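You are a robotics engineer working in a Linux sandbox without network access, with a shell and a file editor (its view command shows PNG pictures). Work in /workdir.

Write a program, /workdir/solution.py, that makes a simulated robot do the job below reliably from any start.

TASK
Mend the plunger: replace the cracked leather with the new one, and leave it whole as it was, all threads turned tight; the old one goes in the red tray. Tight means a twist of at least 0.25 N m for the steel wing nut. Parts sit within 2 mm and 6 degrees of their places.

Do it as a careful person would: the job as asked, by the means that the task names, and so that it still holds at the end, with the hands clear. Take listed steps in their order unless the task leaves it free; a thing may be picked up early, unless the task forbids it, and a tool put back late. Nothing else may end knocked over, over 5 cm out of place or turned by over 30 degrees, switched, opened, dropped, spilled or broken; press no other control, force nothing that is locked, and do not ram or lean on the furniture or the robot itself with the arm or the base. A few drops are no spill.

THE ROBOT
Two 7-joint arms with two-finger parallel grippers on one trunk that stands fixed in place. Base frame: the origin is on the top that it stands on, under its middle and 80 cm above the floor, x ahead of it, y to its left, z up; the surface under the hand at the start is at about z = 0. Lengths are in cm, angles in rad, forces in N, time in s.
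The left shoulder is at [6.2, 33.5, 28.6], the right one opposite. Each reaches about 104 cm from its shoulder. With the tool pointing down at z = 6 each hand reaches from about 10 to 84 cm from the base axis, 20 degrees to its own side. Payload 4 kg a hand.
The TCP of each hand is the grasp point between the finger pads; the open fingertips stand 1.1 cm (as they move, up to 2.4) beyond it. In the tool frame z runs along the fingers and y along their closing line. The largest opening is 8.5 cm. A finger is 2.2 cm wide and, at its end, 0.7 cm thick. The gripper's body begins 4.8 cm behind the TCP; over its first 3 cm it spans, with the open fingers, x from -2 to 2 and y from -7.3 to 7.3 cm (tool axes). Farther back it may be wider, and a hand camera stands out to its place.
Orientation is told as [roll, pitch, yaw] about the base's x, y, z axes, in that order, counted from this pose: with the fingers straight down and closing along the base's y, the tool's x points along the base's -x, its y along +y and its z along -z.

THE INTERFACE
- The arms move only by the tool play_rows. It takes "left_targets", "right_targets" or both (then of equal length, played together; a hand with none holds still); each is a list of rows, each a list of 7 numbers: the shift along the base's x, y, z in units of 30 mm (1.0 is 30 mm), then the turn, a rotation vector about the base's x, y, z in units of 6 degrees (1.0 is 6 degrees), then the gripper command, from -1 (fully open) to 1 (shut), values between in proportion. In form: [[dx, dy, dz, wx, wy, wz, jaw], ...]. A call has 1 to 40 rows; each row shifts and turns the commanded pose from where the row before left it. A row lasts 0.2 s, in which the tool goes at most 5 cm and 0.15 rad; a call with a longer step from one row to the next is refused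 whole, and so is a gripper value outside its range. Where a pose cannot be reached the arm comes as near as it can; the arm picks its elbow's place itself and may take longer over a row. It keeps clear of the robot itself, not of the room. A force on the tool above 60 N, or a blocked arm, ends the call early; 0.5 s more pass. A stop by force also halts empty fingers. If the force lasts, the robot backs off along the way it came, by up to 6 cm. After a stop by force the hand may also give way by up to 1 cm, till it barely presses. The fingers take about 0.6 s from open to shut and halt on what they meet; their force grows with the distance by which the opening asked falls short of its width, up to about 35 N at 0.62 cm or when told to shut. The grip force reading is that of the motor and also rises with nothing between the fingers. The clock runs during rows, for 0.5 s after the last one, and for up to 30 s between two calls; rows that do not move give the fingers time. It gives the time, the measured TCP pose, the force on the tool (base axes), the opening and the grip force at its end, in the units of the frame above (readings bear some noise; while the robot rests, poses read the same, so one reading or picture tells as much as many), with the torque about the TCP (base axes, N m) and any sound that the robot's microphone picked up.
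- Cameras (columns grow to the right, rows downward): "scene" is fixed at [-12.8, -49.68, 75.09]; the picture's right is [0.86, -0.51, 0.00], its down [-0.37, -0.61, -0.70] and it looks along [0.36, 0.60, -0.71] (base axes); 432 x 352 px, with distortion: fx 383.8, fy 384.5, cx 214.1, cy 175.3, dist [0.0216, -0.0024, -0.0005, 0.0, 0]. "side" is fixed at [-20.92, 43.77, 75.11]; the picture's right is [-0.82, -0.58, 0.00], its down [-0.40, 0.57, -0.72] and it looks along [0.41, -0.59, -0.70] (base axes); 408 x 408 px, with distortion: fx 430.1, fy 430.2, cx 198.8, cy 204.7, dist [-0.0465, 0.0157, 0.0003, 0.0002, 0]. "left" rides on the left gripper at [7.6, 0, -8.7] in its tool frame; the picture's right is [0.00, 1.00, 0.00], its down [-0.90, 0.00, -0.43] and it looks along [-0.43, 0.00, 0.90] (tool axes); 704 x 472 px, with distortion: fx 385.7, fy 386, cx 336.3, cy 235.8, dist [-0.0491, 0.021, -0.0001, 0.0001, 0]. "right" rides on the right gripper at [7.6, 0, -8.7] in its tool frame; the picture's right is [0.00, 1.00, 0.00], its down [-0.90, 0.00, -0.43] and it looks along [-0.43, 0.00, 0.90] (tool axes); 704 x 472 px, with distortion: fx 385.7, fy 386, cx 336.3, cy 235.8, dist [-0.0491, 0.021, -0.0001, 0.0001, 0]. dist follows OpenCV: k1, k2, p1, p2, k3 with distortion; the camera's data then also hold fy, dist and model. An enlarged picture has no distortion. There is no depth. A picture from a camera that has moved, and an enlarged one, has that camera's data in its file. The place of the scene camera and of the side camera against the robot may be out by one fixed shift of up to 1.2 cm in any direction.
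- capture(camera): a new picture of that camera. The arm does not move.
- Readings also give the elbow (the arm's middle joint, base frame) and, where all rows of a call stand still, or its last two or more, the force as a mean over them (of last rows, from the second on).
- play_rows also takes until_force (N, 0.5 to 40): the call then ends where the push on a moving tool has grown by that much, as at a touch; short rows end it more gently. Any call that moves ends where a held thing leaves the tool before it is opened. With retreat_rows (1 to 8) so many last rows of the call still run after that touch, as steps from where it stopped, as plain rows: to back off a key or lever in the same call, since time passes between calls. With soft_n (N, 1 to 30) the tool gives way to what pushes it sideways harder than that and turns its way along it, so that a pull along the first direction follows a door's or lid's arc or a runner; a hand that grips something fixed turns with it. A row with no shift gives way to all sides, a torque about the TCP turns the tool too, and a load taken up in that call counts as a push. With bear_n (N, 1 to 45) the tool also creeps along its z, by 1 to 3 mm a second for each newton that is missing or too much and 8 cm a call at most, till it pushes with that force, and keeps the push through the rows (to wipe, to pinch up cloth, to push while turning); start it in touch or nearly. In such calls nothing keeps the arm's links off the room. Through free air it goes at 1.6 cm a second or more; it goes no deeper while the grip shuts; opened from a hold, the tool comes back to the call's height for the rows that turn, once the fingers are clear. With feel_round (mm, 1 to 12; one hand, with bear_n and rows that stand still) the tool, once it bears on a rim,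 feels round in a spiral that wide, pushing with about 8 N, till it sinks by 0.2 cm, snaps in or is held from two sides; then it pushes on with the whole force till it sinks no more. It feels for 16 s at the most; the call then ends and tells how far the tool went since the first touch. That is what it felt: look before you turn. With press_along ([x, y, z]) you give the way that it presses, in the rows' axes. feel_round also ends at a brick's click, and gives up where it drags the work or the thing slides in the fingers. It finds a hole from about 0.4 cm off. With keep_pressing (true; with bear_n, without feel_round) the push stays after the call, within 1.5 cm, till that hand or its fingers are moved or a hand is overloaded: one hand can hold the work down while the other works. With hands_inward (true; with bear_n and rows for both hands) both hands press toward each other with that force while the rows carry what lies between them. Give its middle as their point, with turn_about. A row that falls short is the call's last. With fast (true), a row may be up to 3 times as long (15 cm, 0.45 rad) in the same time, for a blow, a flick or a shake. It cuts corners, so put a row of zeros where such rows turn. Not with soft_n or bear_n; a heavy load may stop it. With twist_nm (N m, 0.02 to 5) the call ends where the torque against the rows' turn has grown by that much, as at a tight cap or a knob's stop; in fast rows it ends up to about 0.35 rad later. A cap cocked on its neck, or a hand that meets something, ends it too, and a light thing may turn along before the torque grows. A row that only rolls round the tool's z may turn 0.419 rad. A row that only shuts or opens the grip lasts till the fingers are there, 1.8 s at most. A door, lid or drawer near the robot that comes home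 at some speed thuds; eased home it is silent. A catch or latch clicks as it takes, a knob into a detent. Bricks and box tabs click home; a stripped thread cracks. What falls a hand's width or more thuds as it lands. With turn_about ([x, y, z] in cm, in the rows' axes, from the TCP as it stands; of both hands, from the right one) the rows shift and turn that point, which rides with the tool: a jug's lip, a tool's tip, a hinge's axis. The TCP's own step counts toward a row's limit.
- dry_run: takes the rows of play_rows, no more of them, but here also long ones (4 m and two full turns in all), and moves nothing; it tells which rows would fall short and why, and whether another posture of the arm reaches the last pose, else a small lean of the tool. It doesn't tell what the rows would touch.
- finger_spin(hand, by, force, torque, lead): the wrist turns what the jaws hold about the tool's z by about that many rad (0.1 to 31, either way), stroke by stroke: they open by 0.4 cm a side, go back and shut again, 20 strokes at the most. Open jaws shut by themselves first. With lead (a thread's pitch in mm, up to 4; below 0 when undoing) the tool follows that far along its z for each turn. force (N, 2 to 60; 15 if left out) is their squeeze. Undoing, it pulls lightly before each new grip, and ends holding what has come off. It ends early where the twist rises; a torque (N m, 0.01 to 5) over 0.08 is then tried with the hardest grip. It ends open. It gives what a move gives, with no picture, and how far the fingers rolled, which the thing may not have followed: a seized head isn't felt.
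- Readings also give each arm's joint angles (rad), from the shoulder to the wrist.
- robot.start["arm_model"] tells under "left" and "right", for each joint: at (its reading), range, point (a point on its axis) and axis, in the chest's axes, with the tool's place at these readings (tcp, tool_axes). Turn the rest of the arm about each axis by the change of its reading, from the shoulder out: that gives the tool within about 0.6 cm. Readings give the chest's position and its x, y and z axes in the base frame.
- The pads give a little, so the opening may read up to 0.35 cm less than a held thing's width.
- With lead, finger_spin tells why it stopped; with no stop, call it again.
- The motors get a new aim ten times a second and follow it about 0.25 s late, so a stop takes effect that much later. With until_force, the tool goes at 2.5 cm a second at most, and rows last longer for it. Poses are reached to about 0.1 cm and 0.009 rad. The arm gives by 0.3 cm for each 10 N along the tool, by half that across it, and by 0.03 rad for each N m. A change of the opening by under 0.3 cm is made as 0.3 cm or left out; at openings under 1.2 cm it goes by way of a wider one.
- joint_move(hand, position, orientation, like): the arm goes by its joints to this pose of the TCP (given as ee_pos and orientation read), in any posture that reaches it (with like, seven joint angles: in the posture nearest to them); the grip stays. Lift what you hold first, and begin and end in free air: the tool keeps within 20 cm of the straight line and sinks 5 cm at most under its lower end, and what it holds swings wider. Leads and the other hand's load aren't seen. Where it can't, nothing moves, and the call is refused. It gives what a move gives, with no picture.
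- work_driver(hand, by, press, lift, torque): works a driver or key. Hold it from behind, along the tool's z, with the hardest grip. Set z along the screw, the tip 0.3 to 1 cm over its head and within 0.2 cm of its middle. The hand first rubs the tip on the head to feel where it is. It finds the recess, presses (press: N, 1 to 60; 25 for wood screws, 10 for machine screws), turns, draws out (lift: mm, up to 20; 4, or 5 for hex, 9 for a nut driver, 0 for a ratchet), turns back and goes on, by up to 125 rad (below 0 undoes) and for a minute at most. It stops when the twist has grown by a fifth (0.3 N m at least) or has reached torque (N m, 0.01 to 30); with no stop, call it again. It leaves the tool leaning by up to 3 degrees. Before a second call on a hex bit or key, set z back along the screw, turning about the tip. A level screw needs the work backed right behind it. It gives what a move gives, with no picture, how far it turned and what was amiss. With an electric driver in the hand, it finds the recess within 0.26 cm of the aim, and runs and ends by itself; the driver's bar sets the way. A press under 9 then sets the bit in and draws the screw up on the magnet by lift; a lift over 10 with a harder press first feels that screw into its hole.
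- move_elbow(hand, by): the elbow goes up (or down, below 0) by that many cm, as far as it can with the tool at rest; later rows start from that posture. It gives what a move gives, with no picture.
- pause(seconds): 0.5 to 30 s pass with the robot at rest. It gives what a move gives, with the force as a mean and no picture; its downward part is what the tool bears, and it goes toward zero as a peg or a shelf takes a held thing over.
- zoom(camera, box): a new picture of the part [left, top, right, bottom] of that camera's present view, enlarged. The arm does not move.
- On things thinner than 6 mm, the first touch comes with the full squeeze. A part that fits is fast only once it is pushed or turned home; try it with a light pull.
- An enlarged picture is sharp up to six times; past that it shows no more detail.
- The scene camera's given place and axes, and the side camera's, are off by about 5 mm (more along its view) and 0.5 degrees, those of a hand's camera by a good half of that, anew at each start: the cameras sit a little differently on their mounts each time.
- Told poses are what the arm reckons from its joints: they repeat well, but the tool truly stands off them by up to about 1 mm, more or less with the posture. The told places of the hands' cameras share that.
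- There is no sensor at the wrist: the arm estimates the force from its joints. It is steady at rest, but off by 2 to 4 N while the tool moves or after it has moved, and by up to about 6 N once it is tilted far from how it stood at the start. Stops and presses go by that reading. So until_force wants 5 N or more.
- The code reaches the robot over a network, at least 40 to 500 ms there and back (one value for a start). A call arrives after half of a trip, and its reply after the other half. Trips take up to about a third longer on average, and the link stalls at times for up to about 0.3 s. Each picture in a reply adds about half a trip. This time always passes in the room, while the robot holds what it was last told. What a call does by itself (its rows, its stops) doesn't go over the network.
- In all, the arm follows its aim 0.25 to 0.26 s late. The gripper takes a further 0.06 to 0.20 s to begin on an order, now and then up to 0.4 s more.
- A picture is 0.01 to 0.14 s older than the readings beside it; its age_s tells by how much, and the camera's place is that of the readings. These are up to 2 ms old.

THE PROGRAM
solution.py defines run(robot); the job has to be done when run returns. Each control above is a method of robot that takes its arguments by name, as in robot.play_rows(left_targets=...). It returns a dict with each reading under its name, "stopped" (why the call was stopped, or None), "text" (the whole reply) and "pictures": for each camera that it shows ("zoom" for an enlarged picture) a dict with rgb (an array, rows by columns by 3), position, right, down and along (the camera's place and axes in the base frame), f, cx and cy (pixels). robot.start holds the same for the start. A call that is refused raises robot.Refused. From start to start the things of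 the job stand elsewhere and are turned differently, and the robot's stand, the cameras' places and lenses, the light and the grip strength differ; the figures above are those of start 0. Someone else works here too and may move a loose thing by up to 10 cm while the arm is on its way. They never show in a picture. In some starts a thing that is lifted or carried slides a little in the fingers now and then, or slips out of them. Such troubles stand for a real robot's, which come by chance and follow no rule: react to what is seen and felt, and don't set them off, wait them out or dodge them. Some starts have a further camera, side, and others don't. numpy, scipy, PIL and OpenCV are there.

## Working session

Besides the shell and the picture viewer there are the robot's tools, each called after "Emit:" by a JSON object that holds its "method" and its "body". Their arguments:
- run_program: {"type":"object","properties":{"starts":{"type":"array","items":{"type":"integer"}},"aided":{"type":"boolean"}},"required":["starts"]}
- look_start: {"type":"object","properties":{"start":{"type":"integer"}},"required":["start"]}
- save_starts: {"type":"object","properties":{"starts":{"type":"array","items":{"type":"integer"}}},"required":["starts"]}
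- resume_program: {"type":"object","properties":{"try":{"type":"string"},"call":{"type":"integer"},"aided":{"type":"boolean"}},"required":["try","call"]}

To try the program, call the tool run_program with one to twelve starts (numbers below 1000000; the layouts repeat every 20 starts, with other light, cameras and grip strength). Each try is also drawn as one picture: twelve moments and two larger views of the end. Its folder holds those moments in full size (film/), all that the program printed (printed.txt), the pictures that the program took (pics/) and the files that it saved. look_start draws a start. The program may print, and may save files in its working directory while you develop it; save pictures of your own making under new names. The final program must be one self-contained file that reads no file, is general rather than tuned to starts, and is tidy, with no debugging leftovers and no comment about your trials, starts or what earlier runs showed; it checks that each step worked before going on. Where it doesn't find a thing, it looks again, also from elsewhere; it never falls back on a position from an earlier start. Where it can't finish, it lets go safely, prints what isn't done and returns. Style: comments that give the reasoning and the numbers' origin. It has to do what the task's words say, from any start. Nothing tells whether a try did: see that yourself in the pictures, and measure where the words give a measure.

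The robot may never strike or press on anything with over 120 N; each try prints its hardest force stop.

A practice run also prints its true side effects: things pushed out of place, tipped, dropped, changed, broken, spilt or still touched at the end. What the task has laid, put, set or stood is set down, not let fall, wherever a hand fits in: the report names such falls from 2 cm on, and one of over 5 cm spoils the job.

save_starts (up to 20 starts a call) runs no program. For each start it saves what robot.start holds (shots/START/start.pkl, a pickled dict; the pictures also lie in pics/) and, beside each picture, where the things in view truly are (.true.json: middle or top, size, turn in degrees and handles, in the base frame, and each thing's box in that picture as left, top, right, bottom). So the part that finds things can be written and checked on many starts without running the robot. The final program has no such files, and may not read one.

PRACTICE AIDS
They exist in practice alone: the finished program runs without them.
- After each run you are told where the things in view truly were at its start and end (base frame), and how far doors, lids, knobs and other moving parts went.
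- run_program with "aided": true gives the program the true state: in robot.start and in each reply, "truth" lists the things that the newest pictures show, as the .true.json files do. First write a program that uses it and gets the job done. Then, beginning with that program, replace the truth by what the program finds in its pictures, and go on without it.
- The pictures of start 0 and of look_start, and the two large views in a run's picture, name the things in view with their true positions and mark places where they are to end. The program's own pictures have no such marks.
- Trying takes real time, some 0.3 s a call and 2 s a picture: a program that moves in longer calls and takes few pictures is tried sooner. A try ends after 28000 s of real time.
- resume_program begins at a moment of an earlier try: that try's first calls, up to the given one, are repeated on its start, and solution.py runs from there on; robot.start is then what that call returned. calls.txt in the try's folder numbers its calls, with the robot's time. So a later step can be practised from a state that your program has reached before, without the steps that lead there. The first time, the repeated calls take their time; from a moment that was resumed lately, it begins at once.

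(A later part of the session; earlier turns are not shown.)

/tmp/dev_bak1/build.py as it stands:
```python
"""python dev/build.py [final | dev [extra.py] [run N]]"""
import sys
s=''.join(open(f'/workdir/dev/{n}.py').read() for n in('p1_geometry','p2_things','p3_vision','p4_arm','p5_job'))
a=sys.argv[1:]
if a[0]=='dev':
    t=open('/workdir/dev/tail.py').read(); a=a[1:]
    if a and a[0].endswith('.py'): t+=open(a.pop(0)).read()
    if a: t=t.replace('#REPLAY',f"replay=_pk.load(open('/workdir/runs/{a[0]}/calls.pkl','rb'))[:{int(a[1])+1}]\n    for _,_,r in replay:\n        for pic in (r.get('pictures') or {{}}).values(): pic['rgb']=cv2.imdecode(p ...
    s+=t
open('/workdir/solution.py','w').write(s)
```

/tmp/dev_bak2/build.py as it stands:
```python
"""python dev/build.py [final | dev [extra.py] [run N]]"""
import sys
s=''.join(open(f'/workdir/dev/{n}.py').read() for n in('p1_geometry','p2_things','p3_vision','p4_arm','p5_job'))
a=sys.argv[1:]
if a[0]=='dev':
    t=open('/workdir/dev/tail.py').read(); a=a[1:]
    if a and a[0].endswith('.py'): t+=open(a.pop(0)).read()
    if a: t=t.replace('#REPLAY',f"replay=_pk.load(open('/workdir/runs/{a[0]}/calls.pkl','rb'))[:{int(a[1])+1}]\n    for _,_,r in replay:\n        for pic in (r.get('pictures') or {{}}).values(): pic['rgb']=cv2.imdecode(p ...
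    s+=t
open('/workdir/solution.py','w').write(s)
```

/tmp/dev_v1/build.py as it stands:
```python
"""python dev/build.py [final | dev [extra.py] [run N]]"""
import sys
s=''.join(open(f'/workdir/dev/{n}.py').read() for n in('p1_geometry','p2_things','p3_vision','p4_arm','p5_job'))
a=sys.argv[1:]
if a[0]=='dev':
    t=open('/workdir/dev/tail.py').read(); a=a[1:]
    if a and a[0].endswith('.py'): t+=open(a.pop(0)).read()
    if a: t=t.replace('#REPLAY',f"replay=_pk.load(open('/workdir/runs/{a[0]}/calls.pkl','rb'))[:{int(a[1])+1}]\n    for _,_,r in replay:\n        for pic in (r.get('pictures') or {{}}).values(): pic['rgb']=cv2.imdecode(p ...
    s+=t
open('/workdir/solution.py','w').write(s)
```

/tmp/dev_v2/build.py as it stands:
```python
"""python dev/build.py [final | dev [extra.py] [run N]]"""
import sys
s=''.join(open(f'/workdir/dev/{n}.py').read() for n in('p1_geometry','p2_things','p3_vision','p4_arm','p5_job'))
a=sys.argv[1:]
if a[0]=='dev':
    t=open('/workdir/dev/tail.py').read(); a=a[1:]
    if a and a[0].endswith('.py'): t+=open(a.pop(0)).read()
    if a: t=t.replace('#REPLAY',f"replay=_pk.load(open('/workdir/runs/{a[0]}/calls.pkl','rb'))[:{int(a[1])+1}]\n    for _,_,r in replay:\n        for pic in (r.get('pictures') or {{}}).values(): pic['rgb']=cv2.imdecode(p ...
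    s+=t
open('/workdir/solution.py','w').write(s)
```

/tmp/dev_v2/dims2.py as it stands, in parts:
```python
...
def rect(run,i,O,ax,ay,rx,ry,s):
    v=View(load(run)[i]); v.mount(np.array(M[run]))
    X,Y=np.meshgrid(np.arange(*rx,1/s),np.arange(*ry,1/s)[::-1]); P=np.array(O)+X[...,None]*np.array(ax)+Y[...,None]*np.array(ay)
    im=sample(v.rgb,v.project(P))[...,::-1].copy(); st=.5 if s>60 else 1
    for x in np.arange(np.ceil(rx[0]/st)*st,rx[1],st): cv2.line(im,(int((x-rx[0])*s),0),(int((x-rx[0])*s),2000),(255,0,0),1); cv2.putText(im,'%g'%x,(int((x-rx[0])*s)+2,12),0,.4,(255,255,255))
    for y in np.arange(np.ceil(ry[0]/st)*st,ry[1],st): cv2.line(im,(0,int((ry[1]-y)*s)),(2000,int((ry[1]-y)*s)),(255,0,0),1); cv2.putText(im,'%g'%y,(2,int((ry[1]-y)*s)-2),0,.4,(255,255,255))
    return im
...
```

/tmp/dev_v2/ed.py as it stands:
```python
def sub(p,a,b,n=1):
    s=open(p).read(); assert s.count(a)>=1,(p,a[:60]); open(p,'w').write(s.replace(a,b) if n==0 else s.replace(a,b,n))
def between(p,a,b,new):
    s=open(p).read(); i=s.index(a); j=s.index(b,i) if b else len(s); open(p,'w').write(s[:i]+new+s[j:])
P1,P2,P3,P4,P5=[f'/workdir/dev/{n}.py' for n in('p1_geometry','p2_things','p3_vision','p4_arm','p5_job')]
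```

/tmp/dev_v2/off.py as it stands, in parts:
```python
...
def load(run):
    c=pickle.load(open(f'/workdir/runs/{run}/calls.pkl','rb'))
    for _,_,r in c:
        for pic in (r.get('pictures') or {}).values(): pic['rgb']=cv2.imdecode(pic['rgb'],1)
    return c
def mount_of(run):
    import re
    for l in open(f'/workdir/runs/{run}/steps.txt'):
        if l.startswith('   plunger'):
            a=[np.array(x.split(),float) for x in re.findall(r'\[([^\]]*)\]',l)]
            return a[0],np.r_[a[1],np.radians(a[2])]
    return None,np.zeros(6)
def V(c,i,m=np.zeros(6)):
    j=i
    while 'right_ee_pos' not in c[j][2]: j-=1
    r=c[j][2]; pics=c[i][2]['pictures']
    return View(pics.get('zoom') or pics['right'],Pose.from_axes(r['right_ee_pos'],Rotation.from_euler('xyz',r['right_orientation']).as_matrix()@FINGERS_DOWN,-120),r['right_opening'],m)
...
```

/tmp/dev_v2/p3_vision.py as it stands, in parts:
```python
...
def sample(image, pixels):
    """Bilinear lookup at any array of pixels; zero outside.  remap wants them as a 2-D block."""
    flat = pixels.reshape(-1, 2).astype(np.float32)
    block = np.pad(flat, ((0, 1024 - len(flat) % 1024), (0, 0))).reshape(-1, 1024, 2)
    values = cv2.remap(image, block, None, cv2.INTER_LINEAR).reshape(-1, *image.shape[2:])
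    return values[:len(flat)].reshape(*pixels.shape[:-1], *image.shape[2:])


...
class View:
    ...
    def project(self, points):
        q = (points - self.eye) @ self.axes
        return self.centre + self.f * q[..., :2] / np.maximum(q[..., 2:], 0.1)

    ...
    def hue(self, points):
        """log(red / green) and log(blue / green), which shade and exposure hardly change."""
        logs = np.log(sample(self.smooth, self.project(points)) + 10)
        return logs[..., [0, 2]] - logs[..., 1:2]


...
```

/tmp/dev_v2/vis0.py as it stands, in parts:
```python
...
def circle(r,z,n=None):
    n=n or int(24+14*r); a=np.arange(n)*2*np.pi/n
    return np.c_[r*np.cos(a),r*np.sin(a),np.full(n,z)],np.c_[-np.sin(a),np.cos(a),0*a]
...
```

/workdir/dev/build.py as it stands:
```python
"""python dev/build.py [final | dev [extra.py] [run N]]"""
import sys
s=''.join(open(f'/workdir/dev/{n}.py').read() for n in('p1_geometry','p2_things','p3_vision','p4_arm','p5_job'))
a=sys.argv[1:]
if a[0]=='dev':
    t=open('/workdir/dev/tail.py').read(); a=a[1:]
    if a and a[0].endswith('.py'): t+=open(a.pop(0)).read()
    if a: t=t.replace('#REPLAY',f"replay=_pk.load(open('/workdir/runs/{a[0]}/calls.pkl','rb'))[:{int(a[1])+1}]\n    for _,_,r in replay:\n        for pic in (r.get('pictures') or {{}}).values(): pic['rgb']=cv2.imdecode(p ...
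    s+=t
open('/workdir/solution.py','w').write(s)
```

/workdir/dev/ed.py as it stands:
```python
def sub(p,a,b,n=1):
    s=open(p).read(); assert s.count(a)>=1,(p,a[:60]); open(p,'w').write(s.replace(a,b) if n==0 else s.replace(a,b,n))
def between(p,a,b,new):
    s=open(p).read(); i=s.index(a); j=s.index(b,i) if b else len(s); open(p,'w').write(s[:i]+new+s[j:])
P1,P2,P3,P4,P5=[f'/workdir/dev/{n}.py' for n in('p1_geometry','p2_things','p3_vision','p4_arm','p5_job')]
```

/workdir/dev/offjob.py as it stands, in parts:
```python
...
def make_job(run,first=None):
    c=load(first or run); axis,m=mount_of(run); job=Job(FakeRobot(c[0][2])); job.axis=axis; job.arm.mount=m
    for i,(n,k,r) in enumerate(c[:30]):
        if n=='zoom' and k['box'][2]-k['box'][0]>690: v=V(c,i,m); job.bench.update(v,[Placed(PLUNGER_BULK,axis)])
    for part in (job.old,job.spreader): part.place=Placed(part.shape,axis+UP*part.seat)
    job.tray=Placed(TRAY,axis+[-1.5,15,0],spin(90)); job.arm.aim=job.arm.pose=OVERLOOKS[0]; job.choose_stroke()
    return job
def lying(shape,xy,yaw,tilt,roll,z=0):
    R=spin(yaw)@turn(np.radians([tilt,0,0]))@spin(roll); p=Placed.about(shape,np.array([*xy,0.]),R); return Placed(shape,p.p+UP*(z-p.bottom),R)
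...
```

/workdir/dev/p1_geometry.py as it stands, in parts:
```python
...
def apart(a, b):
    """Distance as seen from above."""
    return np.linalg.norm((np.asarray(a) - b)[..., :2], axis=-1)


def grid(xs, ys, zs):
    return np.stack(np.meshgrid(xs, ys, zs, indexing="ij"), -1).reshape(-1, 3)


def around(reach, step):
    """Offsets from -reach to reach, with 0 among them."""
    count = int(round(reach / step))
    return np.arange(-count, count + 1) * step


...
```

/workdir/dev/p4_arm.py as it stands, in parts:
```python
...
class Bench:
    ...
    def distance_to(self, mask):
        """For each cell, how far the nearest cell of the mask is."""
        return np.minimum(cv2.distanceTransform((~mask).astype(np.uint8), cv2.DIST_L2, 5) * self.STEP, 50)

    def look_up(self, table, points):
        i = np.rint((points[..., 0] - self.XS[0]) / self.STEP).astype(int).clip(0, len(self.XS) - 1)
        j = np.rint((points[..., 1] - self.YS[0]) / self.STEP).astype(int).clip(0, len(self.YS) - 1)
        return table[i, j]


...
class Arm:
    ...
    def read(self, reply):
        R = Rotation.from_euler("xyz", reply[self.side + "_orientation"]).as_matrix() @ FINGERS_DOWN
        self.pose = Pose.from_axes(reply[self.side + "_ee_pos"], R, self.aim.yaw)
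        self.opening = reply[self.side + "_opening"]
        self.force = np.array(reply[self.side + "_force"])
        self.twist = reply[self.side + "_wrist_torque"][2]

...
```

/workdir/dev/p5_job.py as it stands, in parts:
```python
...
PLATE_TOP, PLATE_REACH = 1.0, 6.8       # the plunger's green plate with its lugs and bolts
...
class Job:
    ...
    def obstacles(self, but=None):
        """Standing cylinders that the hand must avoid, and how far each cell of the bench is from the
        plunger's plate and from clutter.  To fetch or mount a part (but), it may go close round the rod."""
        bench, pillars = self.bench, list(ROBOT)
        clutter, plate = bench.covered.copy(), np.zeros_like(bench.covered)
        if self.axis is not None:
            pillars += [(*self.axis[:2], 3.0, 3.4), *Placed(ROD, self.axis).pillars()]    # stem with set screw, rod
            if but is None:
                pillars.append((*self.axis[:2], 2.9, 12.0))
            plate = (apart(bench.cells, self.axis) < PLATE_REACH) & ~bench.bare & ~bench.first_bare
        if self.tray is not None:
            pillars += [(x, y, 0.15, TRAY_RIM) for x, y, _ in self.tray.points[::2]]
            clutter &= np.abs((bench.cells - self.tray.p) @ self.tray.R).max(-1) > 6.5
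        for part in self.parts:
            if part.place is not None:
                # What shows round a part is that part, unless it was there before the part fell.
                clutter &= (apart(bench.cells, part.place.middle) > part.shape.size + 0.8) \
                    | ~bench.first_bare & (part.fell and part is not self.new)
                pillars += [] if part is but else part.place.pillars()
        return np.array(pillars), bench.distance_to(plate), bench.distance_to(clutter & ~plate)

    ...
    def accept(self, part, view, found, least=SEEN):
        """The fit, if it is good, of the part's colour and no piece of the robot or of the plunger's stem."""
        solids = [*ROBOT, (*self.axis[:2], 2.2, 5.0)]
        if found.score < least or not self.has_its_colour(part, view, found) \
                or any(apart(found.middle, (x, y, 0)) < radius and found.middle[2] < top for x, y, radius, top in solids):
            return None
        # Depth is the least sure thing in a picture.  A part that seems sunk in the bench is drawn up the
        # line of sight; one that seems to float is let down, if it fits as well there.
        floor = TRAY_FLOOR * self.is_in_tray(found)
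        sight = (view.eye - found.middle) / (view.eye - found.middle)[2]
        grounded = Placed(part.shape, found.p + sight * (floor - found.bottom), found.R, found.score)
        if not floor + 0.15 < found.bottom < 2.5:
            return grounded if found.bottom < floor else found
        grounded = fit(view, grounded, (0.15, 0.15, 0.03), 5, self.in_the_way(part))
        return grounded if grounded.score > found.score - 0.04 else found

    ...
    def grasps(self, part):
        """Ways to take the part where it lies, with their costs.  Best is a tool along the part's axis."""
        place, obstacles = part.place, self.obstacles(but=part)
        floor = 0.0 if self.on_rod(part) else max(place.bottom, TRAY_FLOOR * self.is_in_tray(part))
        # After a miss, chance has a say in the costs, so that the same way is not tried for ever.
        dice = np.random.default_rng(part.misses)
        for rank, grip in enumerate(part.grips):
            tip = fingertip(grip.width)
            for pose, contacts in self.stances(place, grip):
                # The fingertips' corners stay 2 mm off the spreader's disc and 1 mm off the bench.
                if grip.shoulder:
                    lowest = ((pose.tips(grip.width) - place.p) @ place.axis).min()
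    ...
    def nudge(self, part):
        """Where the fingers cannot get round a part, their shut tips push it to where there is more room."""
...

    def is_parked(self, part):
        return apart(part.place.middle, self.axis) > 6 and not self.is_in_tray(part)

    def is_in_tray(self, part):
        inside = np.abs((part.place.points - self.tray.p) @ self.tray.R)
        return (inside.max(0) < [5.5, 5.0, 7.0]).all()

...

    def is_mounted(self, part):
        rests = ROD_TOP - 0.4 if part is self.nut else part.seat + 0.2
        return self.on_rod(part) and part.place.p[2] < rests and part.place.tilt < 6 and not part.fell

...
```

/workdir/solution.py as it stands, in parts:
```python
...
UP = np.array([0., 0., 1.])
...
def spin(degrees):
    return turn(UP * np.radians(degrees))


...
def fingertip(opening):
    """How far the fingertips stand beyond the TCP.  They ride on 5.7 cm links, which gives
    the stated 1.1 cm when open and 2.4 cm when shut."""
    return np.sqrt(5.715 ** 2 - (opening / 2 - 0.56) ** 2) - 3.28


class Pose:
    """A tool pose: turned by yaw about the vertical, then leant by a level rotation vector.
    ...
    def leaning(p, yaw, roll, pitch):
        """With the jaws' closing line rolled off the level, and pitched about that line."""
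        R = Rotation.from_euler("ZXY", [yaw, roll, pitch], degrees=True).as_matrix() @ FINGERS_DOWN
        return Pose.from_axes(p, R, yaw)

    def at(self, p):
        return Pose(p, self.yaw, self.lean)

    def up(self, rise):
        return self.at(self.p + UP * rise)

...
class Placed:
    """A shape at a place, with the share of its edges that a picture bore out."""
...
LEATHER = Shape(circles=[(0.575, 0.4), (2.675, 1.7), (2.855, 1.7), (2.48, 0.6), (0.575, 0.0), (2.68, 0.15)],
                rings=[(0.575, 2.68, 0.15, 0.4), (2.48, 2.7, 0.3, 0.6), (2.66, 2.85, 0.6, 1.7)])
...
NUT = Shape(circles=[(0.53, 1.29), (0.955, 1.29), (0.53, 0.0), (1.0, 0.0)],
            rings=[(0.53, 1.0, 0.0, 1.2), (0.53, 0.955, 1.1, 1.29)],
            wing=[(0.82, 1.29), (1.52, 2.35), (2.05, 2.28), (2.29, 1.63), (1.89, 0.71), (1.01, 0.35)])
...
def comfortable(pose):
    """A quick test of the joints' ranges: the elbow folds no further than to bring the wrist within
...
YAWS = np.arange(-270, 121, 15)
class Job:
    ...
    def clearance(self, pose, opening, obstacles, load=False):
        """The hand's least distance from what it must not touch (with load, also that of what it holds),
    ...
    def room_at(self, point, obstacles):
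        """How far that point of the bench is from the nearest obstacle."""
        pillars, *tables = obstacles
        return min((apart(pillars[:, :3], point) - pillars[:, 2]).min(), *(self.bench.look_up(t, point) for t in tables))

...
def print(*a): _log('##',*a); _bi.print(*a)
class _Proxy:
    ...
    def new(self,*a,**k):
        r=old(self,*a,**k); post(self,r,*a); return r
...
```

```bash
cd /workdir && python - <<'E'
exec(open('dev/ed.py').read())
sub(P5,"TRAY_FLOOR * self.is_in_tray(found)","TRAY_FLOOR * self.tray_holds(found)")
sub(P5,"TRAY_FLOOR * self.is_in_tray(part))","TRAY_FLOOR * self.tray_holds(place))")
between(P5,"    def is_parked(self","    def is_mounted(self",'''    def tray_holds(self, place):
        return (np.abs((place.points - self.tray.p) @ self.tray.R).max(0) < [5.5, 5.0, 7.0]).all()

    def is_parked(self, part):
        return apart(part.place.middle, self.axis) > 6 and not self.tray_holds(part.place)

    def is_discarded(self, part):
        return self.tray_holds(part.place) and not part.fell

''')
E
grep -n is_in_tray dev/*.py; cat dev/tail.py | head -120; python dev/build.py final; for i in 1 2; do python /tmp/mc.py 031_start53 nut $i 25; done
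```

```text
# ======== development harness (not part of the final program)
import pickle as _pk, io as _io, builtins as _bi, traceback as _tb, time as _tm, sys as _sys
_OUT=_io.StringIO(); _VIEWS=[]; _CALLS=[]
np.set_printoptions(precision=2,suppress=True,linewidth=200)
def _log(*a): _bi.print(*a,file=_OUT)
def print(*a): _log('##',*a); _bi.print(*a)
class _Proxy:
    def __init__(s,robot,replay=None):
        s.r=robot; s.Refused=robot.Refused; s.replay=list(replay or []); s.start=s.replay.pop(0)[2] if replay else robot.start; s.truth=None; _CALLS.append(('start',{},s.start))
    def __getattr__(s,name):
        def call(**k):
            if s.replay:
                n,k0,r=s.replay.pop(0)
                if n!=name or repr(k0)!=repr(k): _log('REPLAY DIFFERS',len(_CALLS),n,name)
            else: r=getattr(s.r,name)(**k)
            _CALLS.append((name,k,r)); c=len(_CALLS)-1
            if name=='play_rows' and 'right_targets' in k:
                o={a:b for a,b in k.items() if 'targets' not in a}
                _log(f"{c:3d} t{r['t']} {_who()} n{len(k['right_targets'])} p{r['right_ee_pos']} o{np.degrees(r['right_orientation']).round(0)} F{r['right_force']} Tz{r['right_wrist_torque'][2]} w{r['right_opening']} g{r['right_gripper_force']}",o or '',(r['stopped'] or '')[:70],[l for l in r['text'].split('\n') if l.startswith('heard')] or '')
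            if name=='dry_run' and 'every row' not in r['text']: _log(c,'dry',r['text'][:200].replace('\n',' | '))
            if name=='zoom': s.truth=r.get('truth')
            return r
        return call
def _who():
    f=_sys._getframe(2); names=[]
    while f:
        if f.f_code.co_name in vars(Job) and f.f_code.co_name not in('move','bring','follow'): names.append(f.f_code.co_name)
        f=f.f_back
    return '<'.join(names[:2])
def _true(job,part):
    for t in job.robot.truth or []:
        if part.name.split()[0] in t['name'] and part.name.split()[-1] in t['name']: return f"TRUE {t['centre']} yaw {t['yaw']} tilt {t['tilt']}"
    return ''
def _desc(f): return 'None' if f is None else f"mid{f.middle} tilt {f.tilt:.1f} yaw {bearing(f.R[:,0]):.0f} score {f.score:.2f}"
def _wrap(name,post):
    old=getattr(Job,name)
    def new(self,*a,**k):
        r=old(self,*a,**k); post(self,r,*a); return r
    setattr(Job,name,new)
_wrap('inspect',lambda j,r,part,*a:_log(len(_CALLS)-1,'   inspect',part.name,_desc(r),'best %.2f'%max(_FITS[-3:]),_true(j,part)))
_wrap('inspect_rod',lambda j,r,part:_log(len(_CALLS)-1,'   inspect_rod',part.name,_desc(r),'best %.2f'%_FITS[-1],_true(j,part)))
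_wrap('inspect_hand',lambda j,r:_log(len(_CALLS)-1,'   in hand',j.held.name,_desc(r),'tool',j.in_hand.middle,'skew %.1f'%angle_between(j.in_hand.axis,-UP),_true(j,j.held)))
_wrap('find_plunger',lambda j,r:_log('   plunger',j.axis,j.arm.mount[:3],np.degrees(j.arm.mount[3:]),j.stroke))
_wrap('find_tray',lambda j,r:_log('   tray',_desc(j.tray)))
_wrap('inspect_fallen',lambda j,r,part,mid,reach:_log(len(_CALLS)-1,'   fallen?',part.name,mid,_desc(r),'best %.2f'%max(_FITS[-150:]),_true(j,part)))
_wrap('choose',lambda j,r,o,*a:_log('   chose of',len(o),'yaw %.0f'%r[1][1].yaw,'lean',np.degrees(r[1][1].lean[:2]).round(0),[getattr(x,'width',x) for x in r[2:]]))
_wrap('aim_at_rod',lambda j,r,*a:_log('   rod end',r[0],r[0]-j.axis,'yaw',r[1],'score %.2f'%_FITS[-1]))
_FITS=[]; _fit=fit
def fit(*a,**k):
    r=_fit(*a,**k); _FITS.append(r.score); return r
_run=run
def run(robot):
    replay=None
    #REPLAY
    p=_Proxy(robot,replay)
    try: _run(p)
    except Exception: print(_tb.format_exc())
    finally:
        open('steps.txt','w').write(_OUT.getvalue())
        for n,k,r in _CALLS:
            for pic in (r.get('pictures') or {}).values():
                if pic['rgb'].ndim==3: pic['rgb']=cv2.imencode('.png',pic['rgb'])[1].ravel()
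        _pk.dump(_CALLS,open('calls.pkl','wb'))
drag NONE [0] [ 4.2 -7.7] (126, 0) 152 
drag NONE [0] [8. 2.] (126, 0) 159 
drag NONE [0] [ 9.4 -0.1] (90, 19) 126 
031_start53 nut [('drag NONE', 3), ('drag ok', 2), ('grasp (0, 0) w1.2 skew15', 1), ('grasp (0, 0) w1.2 skew30', 1), ('grasp (0, 0) w2.0 skew0', 4), ('grasp (0, 0) w2.0 skew15', 2), ('grasp (0, 0) w4.6 skew15', 1), ('grasp (126, 0) w4.6 skew120', 2), ('grasp (126, 0) w4.6 skew135', 1), ('grasp (126, 0) w4.6 skew75', 1), ('grasp (90, 19) w1.2 skew45', 1), ('grasp (90, 19) w1.2 skew60', 3), ('grasp (90, 19) w1.2 skew90', 2), ('grasp (90, 19) w1.7 skew90', 1)]
drag NONE [0] [16.6  2.7] (90, 19) 71 
drag NONE [0] [ 5.4 -5.2] (126, 0) 104 
drag NONE [0] [ 8.3 -1.5] (0, 0) 343 
drag NONE [0] [ 4.3 -6.4] (90, 19) 178 
031_start53 nut [('drag NONE', 4), ('drag ok', 5), ('grasp (0, 0) w1.2 skew15', 1), ('grasp (0, 0) w1.2 skew30', 1), ('grasp (0, 0) w2.0 skew0', 6), ('grasp (0, 0) w4.6 skew0', 1), ('grasp (126, 0) w4.6 skew120', 2), ('grasp (90, 19) w1.2 skew60', 3), ('grasp (90, 19) w1.7 skew90', 1), ('noroute-grasp ok', 1)]
```

```bash
cd /workdir && cat > /tmp/cm.py <<'E'
exec(open('dev/offjob.py').read())
ims=[]
for run in sys.argv[1:]:
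    job=make_job(run); pil,tp,tc=job.obstacles(); b=job.bench
    im=np.full((*tc.shape,3),255,np.uint8); im[np.isnan(b.hue[...,0])]=(200,200,200); im[tc==0]=(0,0,255); im[tp==0]=(0,160,0)
    im=cv2.resize(im,None,fx=2,fy=2,interpolation=cv2.INTER_NEAREST)
    for x,y,r,t in pil: cv2.circle(im,(int((y+42)*8),int((x+8)*8)),max(1,int(r*8)),(0,0,0),1)
    ims.append(im[::-1,::-1])
cv2.imwrite('/tmp/cm.png',np.vstack(ims))
E
python /tmp/cm.py 031_start53 030_start62
```

```text
(no output)
```

View /tmp/cm.png

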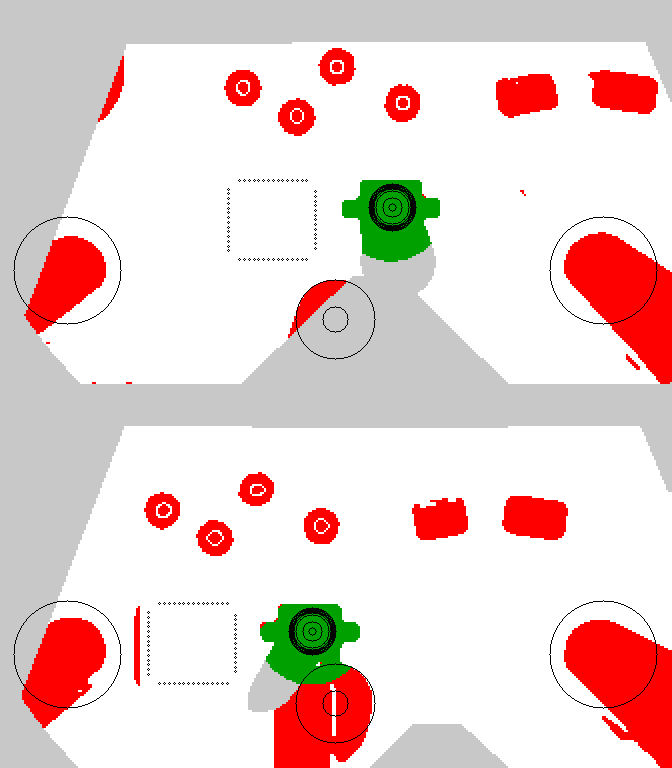

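```bash
cd /workdir && cat > /tmp/rect.py <<'E'
exec(open('dev/offjob.py').read())
run=sys.argv[1]; c=load(run); axis,m=mount_of(run); ims=[]
for i,(n,k,r) in enumerate(c):
    if n=='zoom' and (i<24 or k['box'][2]-k['box'][0]>690) and len(ims)<12:
        v=V(c,i,m); g=grid(around(8,.05)[::-1],around(8,.05)[::-1],[0.5]).reshape(321,321,3)+axis
        im=sample(v.rgb,v.project(g)).copy()
        for d in (2,4,6): cv2.rectangle(im,(160-20*d,160-20*d),(160+20*d,160+20*d),(255,255,255),1)
        ims.append(im[...,::-1])
while len(ims)%4: ims.append(ims[0]*0)
cv2.imwrite('/tmp/rect.png',np.vstack([np.hstack(ims[i:i+4]) for i in range(0,len(ims),4)]))
E
python /tmp/rect.py 034_start53 2>&1 | tail -3 || true; python /tmp/rect.py 031_start53
```

```text
(no output)
```

View /tmp/rect.png

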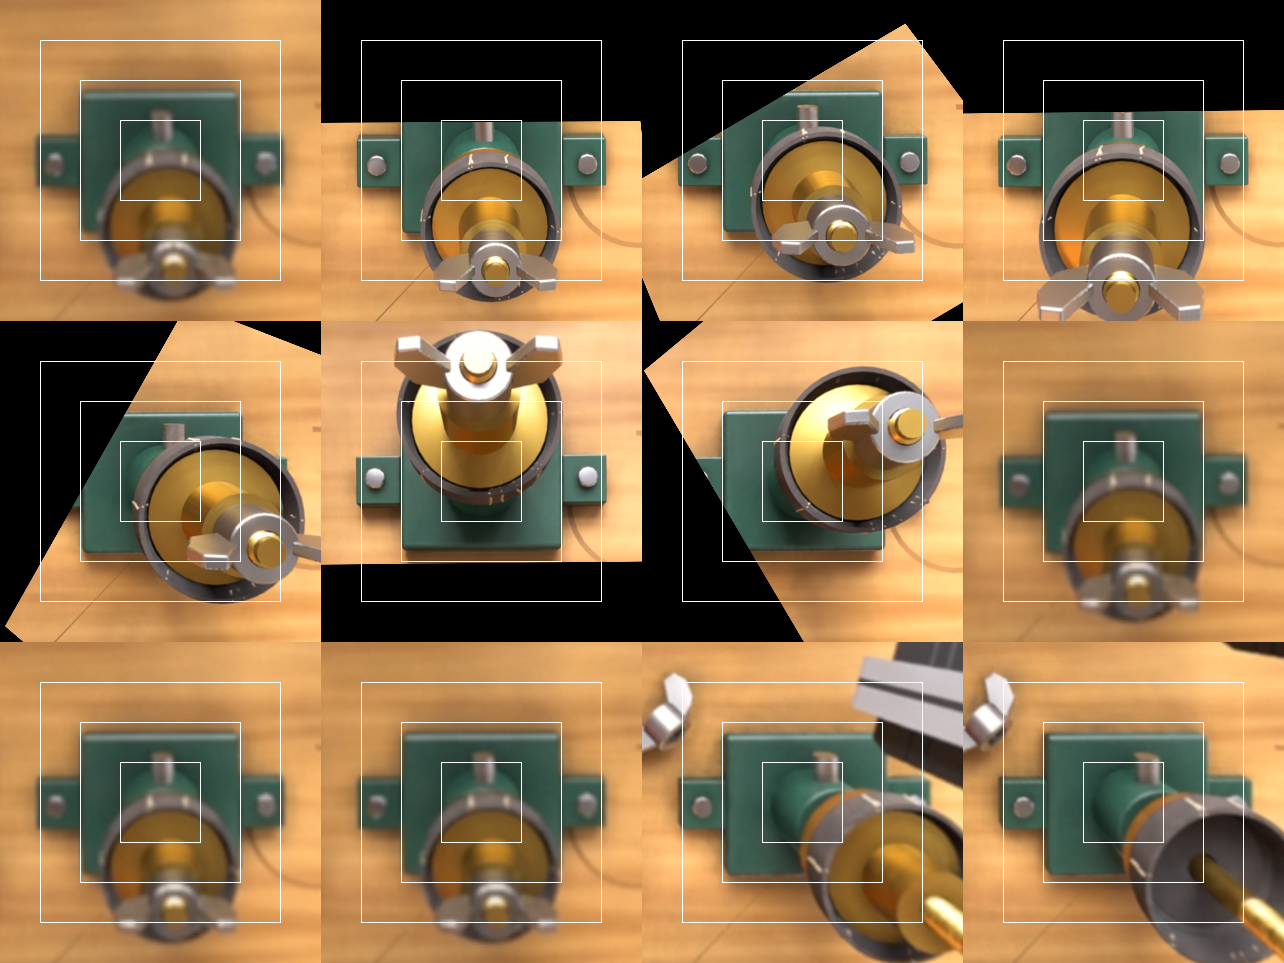

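```bash
cd /workdir && python - <<'E'
exec(open('dev/ed.py').read())
sub(P5,'''            plate = (apart(bench.cells, self.axis) < PLATE_REACH) & ~bench.bare & ~bench.first_bare
''','''            plate = (apart(bench.cells, self.axis) < PLATE_REACH) & ~bench.bare & ~bench.first_bare
            clutter &= ~plate
            plate &= bench.look_up(plate, 2 * self.axis - bench.cells)    # its hidden side mirrors the seen one
''')
sub(P5,"bench.distance_to(clutter & ~plate)","bench.distance_to(clutter)")
E
python dev/build.py final; for i in 1 2; do python /tmp/mc.py 031_start53 nut $i 25 & done; python /tmp/mc.py 030_start62 nut 3 25 &  python /tmp/mc.py 030_start24 nut 3 25; wait
```

```text
drag NONE [0] [8. 2.] (126, 0) 159 
drag NONE [0] [ 8.6 -6.5] (126, 0) 94 
drag NONE [0] [ 9.4 -0.1] (90, 19) 126 
031_start53 nut [('drag NONE', 3), ('drag ok', 1), ('grasp (0, 0) w1.2 skew30', 1), ('grasp (0, 0) w2.0 skew0', 5), ('grasp (0, 0) w2.0 skew15', 1), ('grasp (0, 0) w4.6 skew15', 1), ('grasp (0, 0) w4.6 skew45', 1), ('grasp (126, 0) w4.6 skew120', 2), ('grasp (126, 0) w4.6 skew135', 1), ('grasp (126, 0) w4.6 skew75', 1), ('grasp (90, 19) w1.2 skew30', 1), ('grasp (90, 19) w1.2 skew45', 1), ('grasp (90, 19) w1.2 skew60', 3), ('grasp (90, 19) w1.2 skew90', 2), ('grasp (90, 19) w1.7 skew90', 1)]
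030_start62 nut [('drag ok', 6), ('grasp (0, 0) w1.2 skew15', 1), ('grasp (0, 0) w1.2 skew30', 3), ('grasp (0, 0) w2.0 skew0', 4), ('grasp (126, 0) w4.6 skew105', 1), ('grasp (126, 0) w4.6 skew120', 3), ('grasp (126, 0) w4.6 skew75', 1), ('grasp (90, 19) w1.2 skew30', 3), ('grasp (90, 19) w1.2 skew60', 1), ('grasp (90, 19) w1.2 skew75', 1), ('grasp (90, 19) w1.2 skew90', 1)]
drag NONE [0] [ 8.3 -2.2] (90, 19) 306 
drag NONE [0] [11.3  4. ] (0, 0) 71 
drag NONE [0] [11.3  2.2] (90, 19) 10 
noroute-grasp NONE [0] [7.6 1.2] (90, 19) 192 
drag NONE [0] [ 9.5 -4.9] (0, 0) 267 
030_start24 nut [('drag NONE', 4), ('drag ok', 6), ('grasp (0, 0) w2.0 skew0', 5), ('grasp (126, 0) w4.6 skew105', 1), ('grasp (126, 0) w4.6 skew120', 2), ('grasp (90, 19) w1.2 skew30', 1), ('grasp (90, 19) w1.2 skew45', 2), ('grasp (90, 19) w1.2 skew60', 1), ('grasp (90, 19) w1.2 skew75', 1), ('grasp (90, 19) w1.2 skew90', 1), ('noroute-grasp NONE', 1)]
drag NONE [0] [16.6  2.7] (90, 19) 71 
drag NONE [0] [ 5.4 -5.2] (126, 0) 104 
drag NONE [0] [ 5.7 -5.3] (0, 0) 342 
drag NONE [0] [ 5.9 -4.3] (0, 0) 155 
031_start53 nut [('drag NONE', 4), ('drag ok', 7), ('grasp (0, 0) w1.2 skew15', 1), ('grasp (0, 0) w1.2 skew30', 2), ('grasp (0, 0) w2.0 skew0', 4), ('grasp (0, 0) w4.6 skew0', 1), ('grasp (126, 0) w4.6 skew120', 2), ('grasp (90, 19) w1.2 skew60', 2), ('grasp (90, 19) w1.7 skew90', 1), ('noroute-grasp ok', 1)]
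```

```bash
cd /workdir && python dev/build.py final && wc -l solution.py && python -m pyflakes solution.py; awk 'length>120' solution.py | wc -l; grep -n "its hidden side" solution.py
```

```text
1540 solution.py
6
739:            plate &= bench.look_up(plate, 2 * self.axis - bench.cells)    # its hidden side mirrors the seen one
python3.13: No module named pyflakes
```

Emit:
{"method": "run_program", "body": {"starts": [104,111,112]}}

```text
start 104: the program ran to its end; ended at 521 s after 232 calls; force stops 0; side effects: none; picture: runs/036_start104/film.png
truly, at the start (base frame, cm): new leather middle [5.4, -14.0, 0.9], turned 138.0 degrees; brass spreader middle [14.0, -2.0, 8.1], turned -90.0 degrees; steel wing nut middle [14.0, -2.0, 10.8], turned -90.0 degrees; cracked leather middle [14.0, -2.0, 7.1], turned -90.0 degrees; scrap tray top [12.5, 13.0, 0.4], turned -90.0 degrees; flower press crank middle [43.0, 6.0, 28.4], turned to 0.0 degrees (shut 0.0, open 1800.0); flower press platen middle [49.0, 6.0, 11.5], slid to 0.0 (shut 0.0, open 8.6); 20 gram weight middle [41.0, -28.5, 1.0], turned -90.0 degrees; 50 gram weight middle [41.0, -34.0, 1.4], turned -90.0 degrees; 20 gram weight middle [41.0, -23.0, 1.0], turned -90.0 degrees; 100 gram weight middle [41.0, -39.5, 1.8], turned -90.0 degrees; daisy head middle [31.5, 4.5, 0.7], turned -10.0 degrees; daisy head middle [29.0, 16.0, 0.7], turned -90.0 degrees; walnut middle [46.0, 30.0, 1.4], turned 110.0 degrees; 200 gram weight middle [41.0, -45.0, 2.2], turned -90.0 degrees; daisy head middle [25.5, 9.5, 0.7], turned -50.0 degrees
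truly, at the end (base frame, cm): new leather middle [14.0, -1.9, 7.0], turned 139.0 degrees; brass spreader middle [14.0, -1.9, 8.1], turned -105.0 degrees; steel wing nut middle [14.0, -2.0, 10.8], turned -101.0 degrees; cracked leather middle [12.4, 13.1, 1.3], turned -59.0 degrees; scrap tray top [12.5, 13.0, 0.4], turned -90.0 degrees; flower press crank middle [43.0, 6.0, 28.4], turned to 0.0 degrees (shut 0.0, open 1800.0); nutcracker lever middle [53.9, 54.0, 20.8], turned to 0.0 degrees (shut 0.0, open 93.0); daisy head middle [27.0, -3.5, 0.7], turned 30.0 degrees; beeswax block middle [28.0, -18.0, 1.9], turned -80.0 degrees; daisy head middle [31.5, 4.5, 0.7], turned -10.0 degrees; daisy head middle [25.5, 9.5, 0.7], turned -50.0 degrees; flower press platen middle [49.0, 6.0, 11.5], slid to 0.0 (shut 0.0, open 8.6); red tray middle [12.5, 13.0, 0.9], turned -90.0 degrees; daisy head middle [29.0, 16.0, 0.7], turned -90.0 degrees; olive soap cake middle [28.0, -29.0, 2.0], turned -98.0 degrees; 20 gram weight middle [41.0, -23.0, 1.0], turned -90.0 degrees
truly, parts that move: flower press crank turns from 0 (shut) to 1800 (open) degrees: 0 at the start, 0 to 0 on the way, 0 at the end; flower press platen slides from 0 (shut) to 86 (open) mm: 0 at the start, 0 to 0 on the way, 0 at the end; nutcracker lever turns from 0 (shut) to 93 (open) degrees: 0 at the start, 0 to 0 on the way, 0 at the end
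The wing nut is seated and was turned with 0.60 N m.
The plunger is mended and the cracked leather lies in the red tray.

start 111: the program ran to its end; ended at 462 s after 211 calls; force stops 0; side effects: none; picture: runs/036_start111/film.png
truly, at the start (base frame, cm): new leather middle [16.2, -23.0, 0.9], turned 68.0 degrees; brass spreader middle [14.0, -2.0, 8.1], turned -90.0 degrees; steel wing nut middle [14.0, -2.0, 10.8], turned -90.0 degrees; cracked leather middle [14.0, -2.0, 7.1], turned -90.0 degrees; scrap tray top [12.5, 13.0, 0.4], turned -90.0 degrees; flower press crank middle [43.0, 6.0, 28.4], turned to 0.0 degrees (shut 0.0, open 1800.0); flower press platen middle [49.0, 6.0, 11.5], slid to 0.0 (shut 0.0, open 8.6); daisy head middle [31.5, 4.5, 0.7], turned -10.0 degrees; 20 gram weight middle [41.0, -23.0, 1.0], turned -90.0 degrees; 20 gram weight middle [41.0, -28.5, 1.0], turned -90.0 degrees; olive soap cake middle [28.0, -29.0, 2.0], turned -98.0 degrees; 50 gram weight middle [41.0, -34.0, 1.4], turned -90.0 degrees; daisy head middle [29.0, 16.0, 0.7], turned -90.0 degrees; beeswax block middle [28.0, -18.0, 1.9], turned -80.0 degrees; daisy head middle [25.5, 9.5, 0.7], turned -50.0 degrees; daisy head middle [27.0, -3.5, 0.7], turned 30.0 degrees
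truly, at the end (base frame, cm): new leather middle [14.0, -2.0, 7.0], turned 68.0 degrees; brass spreader middle [14.0, -1.9, 8.1], turned -105.0 degrees; steel wing nut middle [14.0, -2.0, 10.8], turned -121.0 degrees; cracked leather middle [12.5, 13.0, 1.3], turned -59.0 degrees; scrap tray top [12.5, 13.0, 0.4], turned -90.0 degrees; flower press crank middle [43.0, 6.0, 28.4], turned to 0.0 degrees (shut 0.0, open 1800.0); nutcracker lever middle [53.9, 54.0, 20.8], turned to 0.0 degrees (shut 0.0, open 93.0); daisy head middle [27.0, -3.5, 0.7], turned 30.0 degrees; beeswax block middle [28.0, -18.0, 1.9], turned -80.0 degrees; daisy head middle [31.5, 4.5, 0.7], turned -10.0 degrees; daisy head middle [25.5, 9.5, 0.7], turned -50.0 degrees; flower press platen middle [49.0, 6.0, 11.5], slid to 0.0 (shut 0.0, open 8.6); red tray middle [12.5, 13.0, 0.9], turned -90.0 degrees; daisy head middle [29.0, 16.0, 0.7], turned -90.0 degrees; olive soap cake middle [28.0, -29.0, 2.0], turned -98.0 degrees; 20 gram weight middle [41.0, -23.0, 1.0], turned -90.0 degrees
truly, parts that move: flower press crank turns from 0 (shut) to 1800 (open) degrees: 0 at the start, 0 to 0 on the way, 0 at the end; flower press platen slides from 0 (shut) to 86 (open) mm: 0 at the start, 0 to 0 on the way, 0 at the end; nutcracker lever turns from 0 (shut) to 93 (open) degrees: 0 at the start, 0 to 0 on the way, 0 at the end
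The wing nut is seated and was turned with 0.73 N m.
The plunger is mended and the cracked leather lies in the red tray.

start 112: the program ran to its end; ended at 534 s after 234 calls; force stops 0; side effects: none; picture: runs/036_start112/film.png
truly, at the start (base frame, cm): new leather middle [7.9, -16.6, 0.9], turned 110.0 degrees; brass spreader middle [9.0, 3.0, 8.1], turned -90.0 degrees; steel wing nut middle [9.0, 3.0, 10.8], turned -90.0 degrees; cracked leather middle [9.0, 3.0, 7.1], turned -90.0 degrees; scrap tray top [7.5, 18.0, 0.4], turned -90.0 degrees; flower press crank middle [38.1, 11.0, 28.4], turned to 0.0 degrees (shut 0.0, open 1800.0); flower press platen middle [44.0, 11.0, 11.5], slid to 0.0 (shut 0.0, open 8.6); walnut middle [41.0, 35.0, 1.4], turned 110.0 degrees; 20 gram weight middle [36.0, -18.0, 1.0], turned -90.0 degrees; beeswax block middle [23.0, -13.0, 1.9], turned -80.0 degrees; daisy head middle [22.0, 1.5, 0.7], turned 30.0 degrees; daisy head middle [24.0, 21.0, 0.7], turned -90.0 degrees; walnut middle [41.0, 42.0, 1.4], turned 70.0 degrees; 20 gram weight middle [36.0, -23.5, 1.0], turned -90.0 degrees; daisy head middle [26.5, 9.5, 0.7], turned -10.0 degrees; kernel dish middle [26.0, 40.0, 2.1], turned -90.0 degrees
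truly, at the end (base frame, cm): new leather middle [9.0, 3.0, 7.0], turned 79.0 degrees; brass spreader middle [9.0, 3.1, 8.1], turned -68.0 degrees; steel wing nut middle [9.0, 3.0, 10.8], turned -79.0 degrees; cracked leather middle [7.6, 18.1, 1.3], turned -44.0 degrees; scrap tray top [7.5, 18.0, 0.4], turned -90.0 degrees; flower press crank middle [38.1, 11.0, 28.4], turned to 0.0 degrees (shut 0.0, open 1800.0); nutcracker lever middle [48.9, 59.0, 20.8], turned to 0.0 degrees (shut 0.0, open 93.0); beeswax block middle [23.0, -13.0, 1.9], turned -80.0 degrees; daisy head middle [22.0, 1.5, 0.7], turned 30.0 degrees; flower press platen middle [44.0, 11.0, 11.5], slid to 0.0 (shut 0.0, open 8.6); daisy head middle [26.5, 9.5, 0.7], turned -10.0 degrees; olive soap cake middle [23.0, -24.0, 2.0], turned -98.0 degrees; 20 gram weight middle [36.0, -18.0, 1.0], turned -90.0 degrees; daisy head middle [20.5, 14.5, 0.7], turned -50.0 degrees; 20 gram weight middle [36.0, -23.5, 1.0], turned -90.0 degrees; daisy head middle [24.0, 21.0, 0.7], turned -90.0 degrees
truly, parts that move: flower press crank turns from 0 (shut) to 1800 (open) degrees: 0 at the start, 0 to 0 on the way, 0 at the end; flower press platen slides from 0 (shut) to 86 (open) mm: 0 at the start, 0 to 0 on the way, 0 at the end; nutcracker lever turns from 0 (shut) to 93 (open) degrees: 0 at the start, 0 to 0 on the way, 0 at the end
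Trouble: the spreader slipped out of the fingers
The wing nut is seated and was turned with 0.92 N m.
The plunger is mended and the cracked leather lies in the red tray.
```

```bash
cd /workdir && cp solution.py /tmp/solution_036.py && cat > /tmp/why.py <<'E'
exec(open('dev/offjob.py').read())
def why(run,cases):
    job=make_job(run); ax=job.axis; part=job.nut
    job.old.place=Placed(LEATHER,job.tray.p+UP*.4); job.new.place=Placed(LEATHER,ax+UP*6.2)
    for xy,r,yaw in cases:
        part.place=place=lying(NUT,xy,yaw,*r); part.fell=True; ob=job.obstacles(but=part); print(xy,r,yaw)
        for heading in range(0,360,30):
            ahead=spin(heading)[:,0]
            rooms=np.array([job.room_at(place.middle+ahead*s,ob) for s in np.linspace(0,5,6)])
            tips=place.middle-ahead*(((place.middle-place.points)@ahead).max()+1.5); best=[]
            for y,pitch in product(YAWS[::2],around(60,20)):
                pose=Pose.leaning(tips,y,0,pitch); pose=pose.at(tips-fingertip(0.)*pose.R[:,2]); pose=pose.up(.3-pose.tips(0.)[:,2].min())
                if comfortable(pose): best.append(job.clearance(pose,0.,ob)[0])
            print('  ',heading,rooms.round(1),'best %.2f'%max(best))
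why('030_start24',[((11.3,4.0),(0,0),71),((9.5,-4.9),(0,0),267)])
why('031_start53',[((5.9,-4.3),(0,0),155),((16.6,2.7),(90,19),71)])
E
python /tmp/why.py
```

```text
(11.3, 4.0) (0, 0) 71
   0 [2.  1.  0.2 0.  0.4 1.3] best 1.63
   30 [2.  1.2 1.1 1.5 1.4 0.9] best 1.43
   60 [2.  1.8 1.7 0.9 0.1 0.6] best 0.50
   90 [2.  2.3 1.4 0.4 0.3 1.3] best -0.50
   120 [2.  2.6 1.7 0.9 0.1 0.6] best -0.50
   150 [2.  2.8 2.4 1.9 1.8 2.1] best -0.25
   180 [2.  2.4 2.8 3.5 3.3 2.5] best 0.00
   210 [2.  1.8 1.9 2.2 3.1 2.1] best 0.48
   240 [2.  1.5 0.9 1.  1.5 2. ] best -0.20
   270 [ 2.   1.2  0.2  0.   0.  -0.1] best -0.31
   300 [ 2.   1.3  0.5  0.  -0.4 -1.3] best -0.13
   330 [2.  0.9 0.  0.  0.  0. ] best 1.07
(9.5, -4.9) (0, 0) 267
   0 [ 1.2  0.2  0.   0.  -0.  -0. ] best 0.39
   30 [ 1.2  0.5  0.  -0.6 -1.6 -2.5] best 1.34
   60 [ 1.2  0.8  0.2  0.  -0.4 -0.5] best 2.16
   90 [1.2 1.2 1.2 1.2 1.2 1.2] best 2.75
   120 [1.2 1.8 2.2 2.8 2.6 2. ] best 0.93
   150 [1.2 2.  3.  2.7 1.7 0.7] best 0.00
   180 [1.2 2.2 3.2 3.1 2.4 1.7] best -0.50
   210 [1.2 2.  3.1 3.9 4.2 4. ] best -1.00
   240 [1.2 1.8 2.5 3.4 4.2 5.2] best -1.00
   270 [1.2 1.3 1.9 2.7 3.5 4.1] best 0.35
   300 [1.2 0.8 1.1 1.8 1.6 1.8] best 0.36
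   330 [1.2 0.5 0.2 0.5 0.  0. ] best 0.04
(5.9, -4.3) (0, 0) 155
   0 [2.3 3.1 2.8 1.8 0.8 0. ] best -1.00
   30 [2.3 2.8 3.  2.4 1.9 1.6] best 0.02
   60 [2.3 2.3 2.4 2.6 2.9 2.4] best 0.59
   90 [2.3 1.8 1.3 1.  0.9 0.9] best 1.07
   120 [ 2.3  1.4  0.5 -0.3 -1.  -1.6] best 1.29
   150 [ 2.3  1.3  0.3 -0.7 -1.6 -2.6] best 0.33
   180 [ 2.3  1.5  0.8  0.2 -0.3 -0.6] best 0.50
   210 [2.3 2.  1.7 1.7 1.8 2. ] best 1.43
   240 [2.3 2.5 2.8 3.2 3.7 4.3] best 0.86
   270 [2.3 2.9 3.6 4.4 4.8 4.8] best 0.29
   300 [2.3 3.2 3.8 3.2 2.8 2.2] best -1.00
   330 [2.3 3.3 3.  2.2 1.5 0.5] best -1.00
(16.6, 2.7) (90, 19) 71
   0 [0.4 0.8 1.3 2.2 2.9 2. ] best -0.32
   30 [0.4 0.3 0.7 1.6 2.5 2. ] best 0.17
   60 [0.4 0.2 0.1 0.5 1.  1.5] best 0.42
   90 [0.4 0.7 0.7 0.7 0.7 0.7] best 1.04
   120 [ 0.4  0.9  1.7  0.9 -0.1 -1. ] best 2.01
   150 [ 0.4  0.6  1.   1.2  0.5 -0.1] best 1.71
   180 [0.4 0.1 0.2 0.  0.  0.2] best 1.34
   210 [0.4 0.3 0.7 1.2 1.7 1.6] best 1.12
   240 [0.4 0.6 1.4 1.1 0.2 0. ] best 0.02
   270 [0.4 0.9 1.8 2.  1.8 1. ] best -0.14
   300 [0.4 1.1 2.1 3.  2.9 2.4] best 0.15
   330 [0.4 1.3 2.  2.9 3.8 4. ] best 0.18
```

```bash
cd /workdir && cat > /tmp/why.py <<'E'
exec(open('dev/offjob.py').read())
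def why(run,cases):
    job=make_job(run); ax=job.axis; part=job.nut
    job.old.place=Placed(LEATHER,job.tray.p+UP*.4); job.new.place=Placed(LEATHER,ax+UP*6.2)
    for xy,r,yaw,heading in cases:
        part.place=place=lying(NUT,xy,yaw,*r); part.fell=True; ob=job.obstacles(but=part); print(xy,r,yaw)
        ahead=spin(heading)[:,0]
        tips=place.middle-ahead*(((place.middle-place.points)@ahead).max()+1.5); best=[]
        for y,pitch in product(YAWS[::2],around(60,20)):
            pose=Pose.leaning(tips,y,0,pitch); pose=pose.at(tips-fingertip(0.)*pose.R[:,2]); pose=pose.up(.3-pose.tips(0.)[:,2].min())
            if comfortable(pose): best.append((y,pitch,np.array([job.clearance(pose.at(pose.p+ahead*s),0.,ob)[0] for s in np.linspace(0,3.1,6)]).round(1)))
        best.sort(key=lambda b:-b[2].min()); print(tips,best[:3])
        job.choose=lambda o,op:(print(len(o),'options'),1/0)
        try: job.nudge(part)
        except ZeroDivisionError: pass
why('030_start24',[((9.5,-4.9),(0,0),267,270)])
why('031_start53',[((5.9,-4.3),(0,0),155,240)])
E
python /tmp/why.py
```

```text
(9.5, -4.9) (0, 0) 267
[ 9.5  -1.14  1.17] [(np.int64(-60), np.int64(-40), array([-0.2, -0.3, -0.2, -0.2, -0. , -0.1])), (np.int64(-180), np.int64(0), array([-0.3, -0.4, -0.4, -0.3, -0.2, -0. ])), (np.int64(-150), np.int64(20), array([-0.6, -0.1,  0.3,  0.3,  0.3,  0.3]))]
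0 options
(5.9, -4.3) (0, 0) 155
[ 7.15 -2.13  1.17] [(np.int64(-150), np.int64(-20), array([-0.1, -0.3, -0.4, -0.4, -0.4, -0.3])), (np.int64(30), np.int64(20), array([-0.1, -0.3, -0.4, -0.4, -0.4, -0.3])), (np.int64(-180), np.int64(0), array([-0.6, -0.4, -0.2,  0.1, -0.2, -0.6]))]
0 options
```

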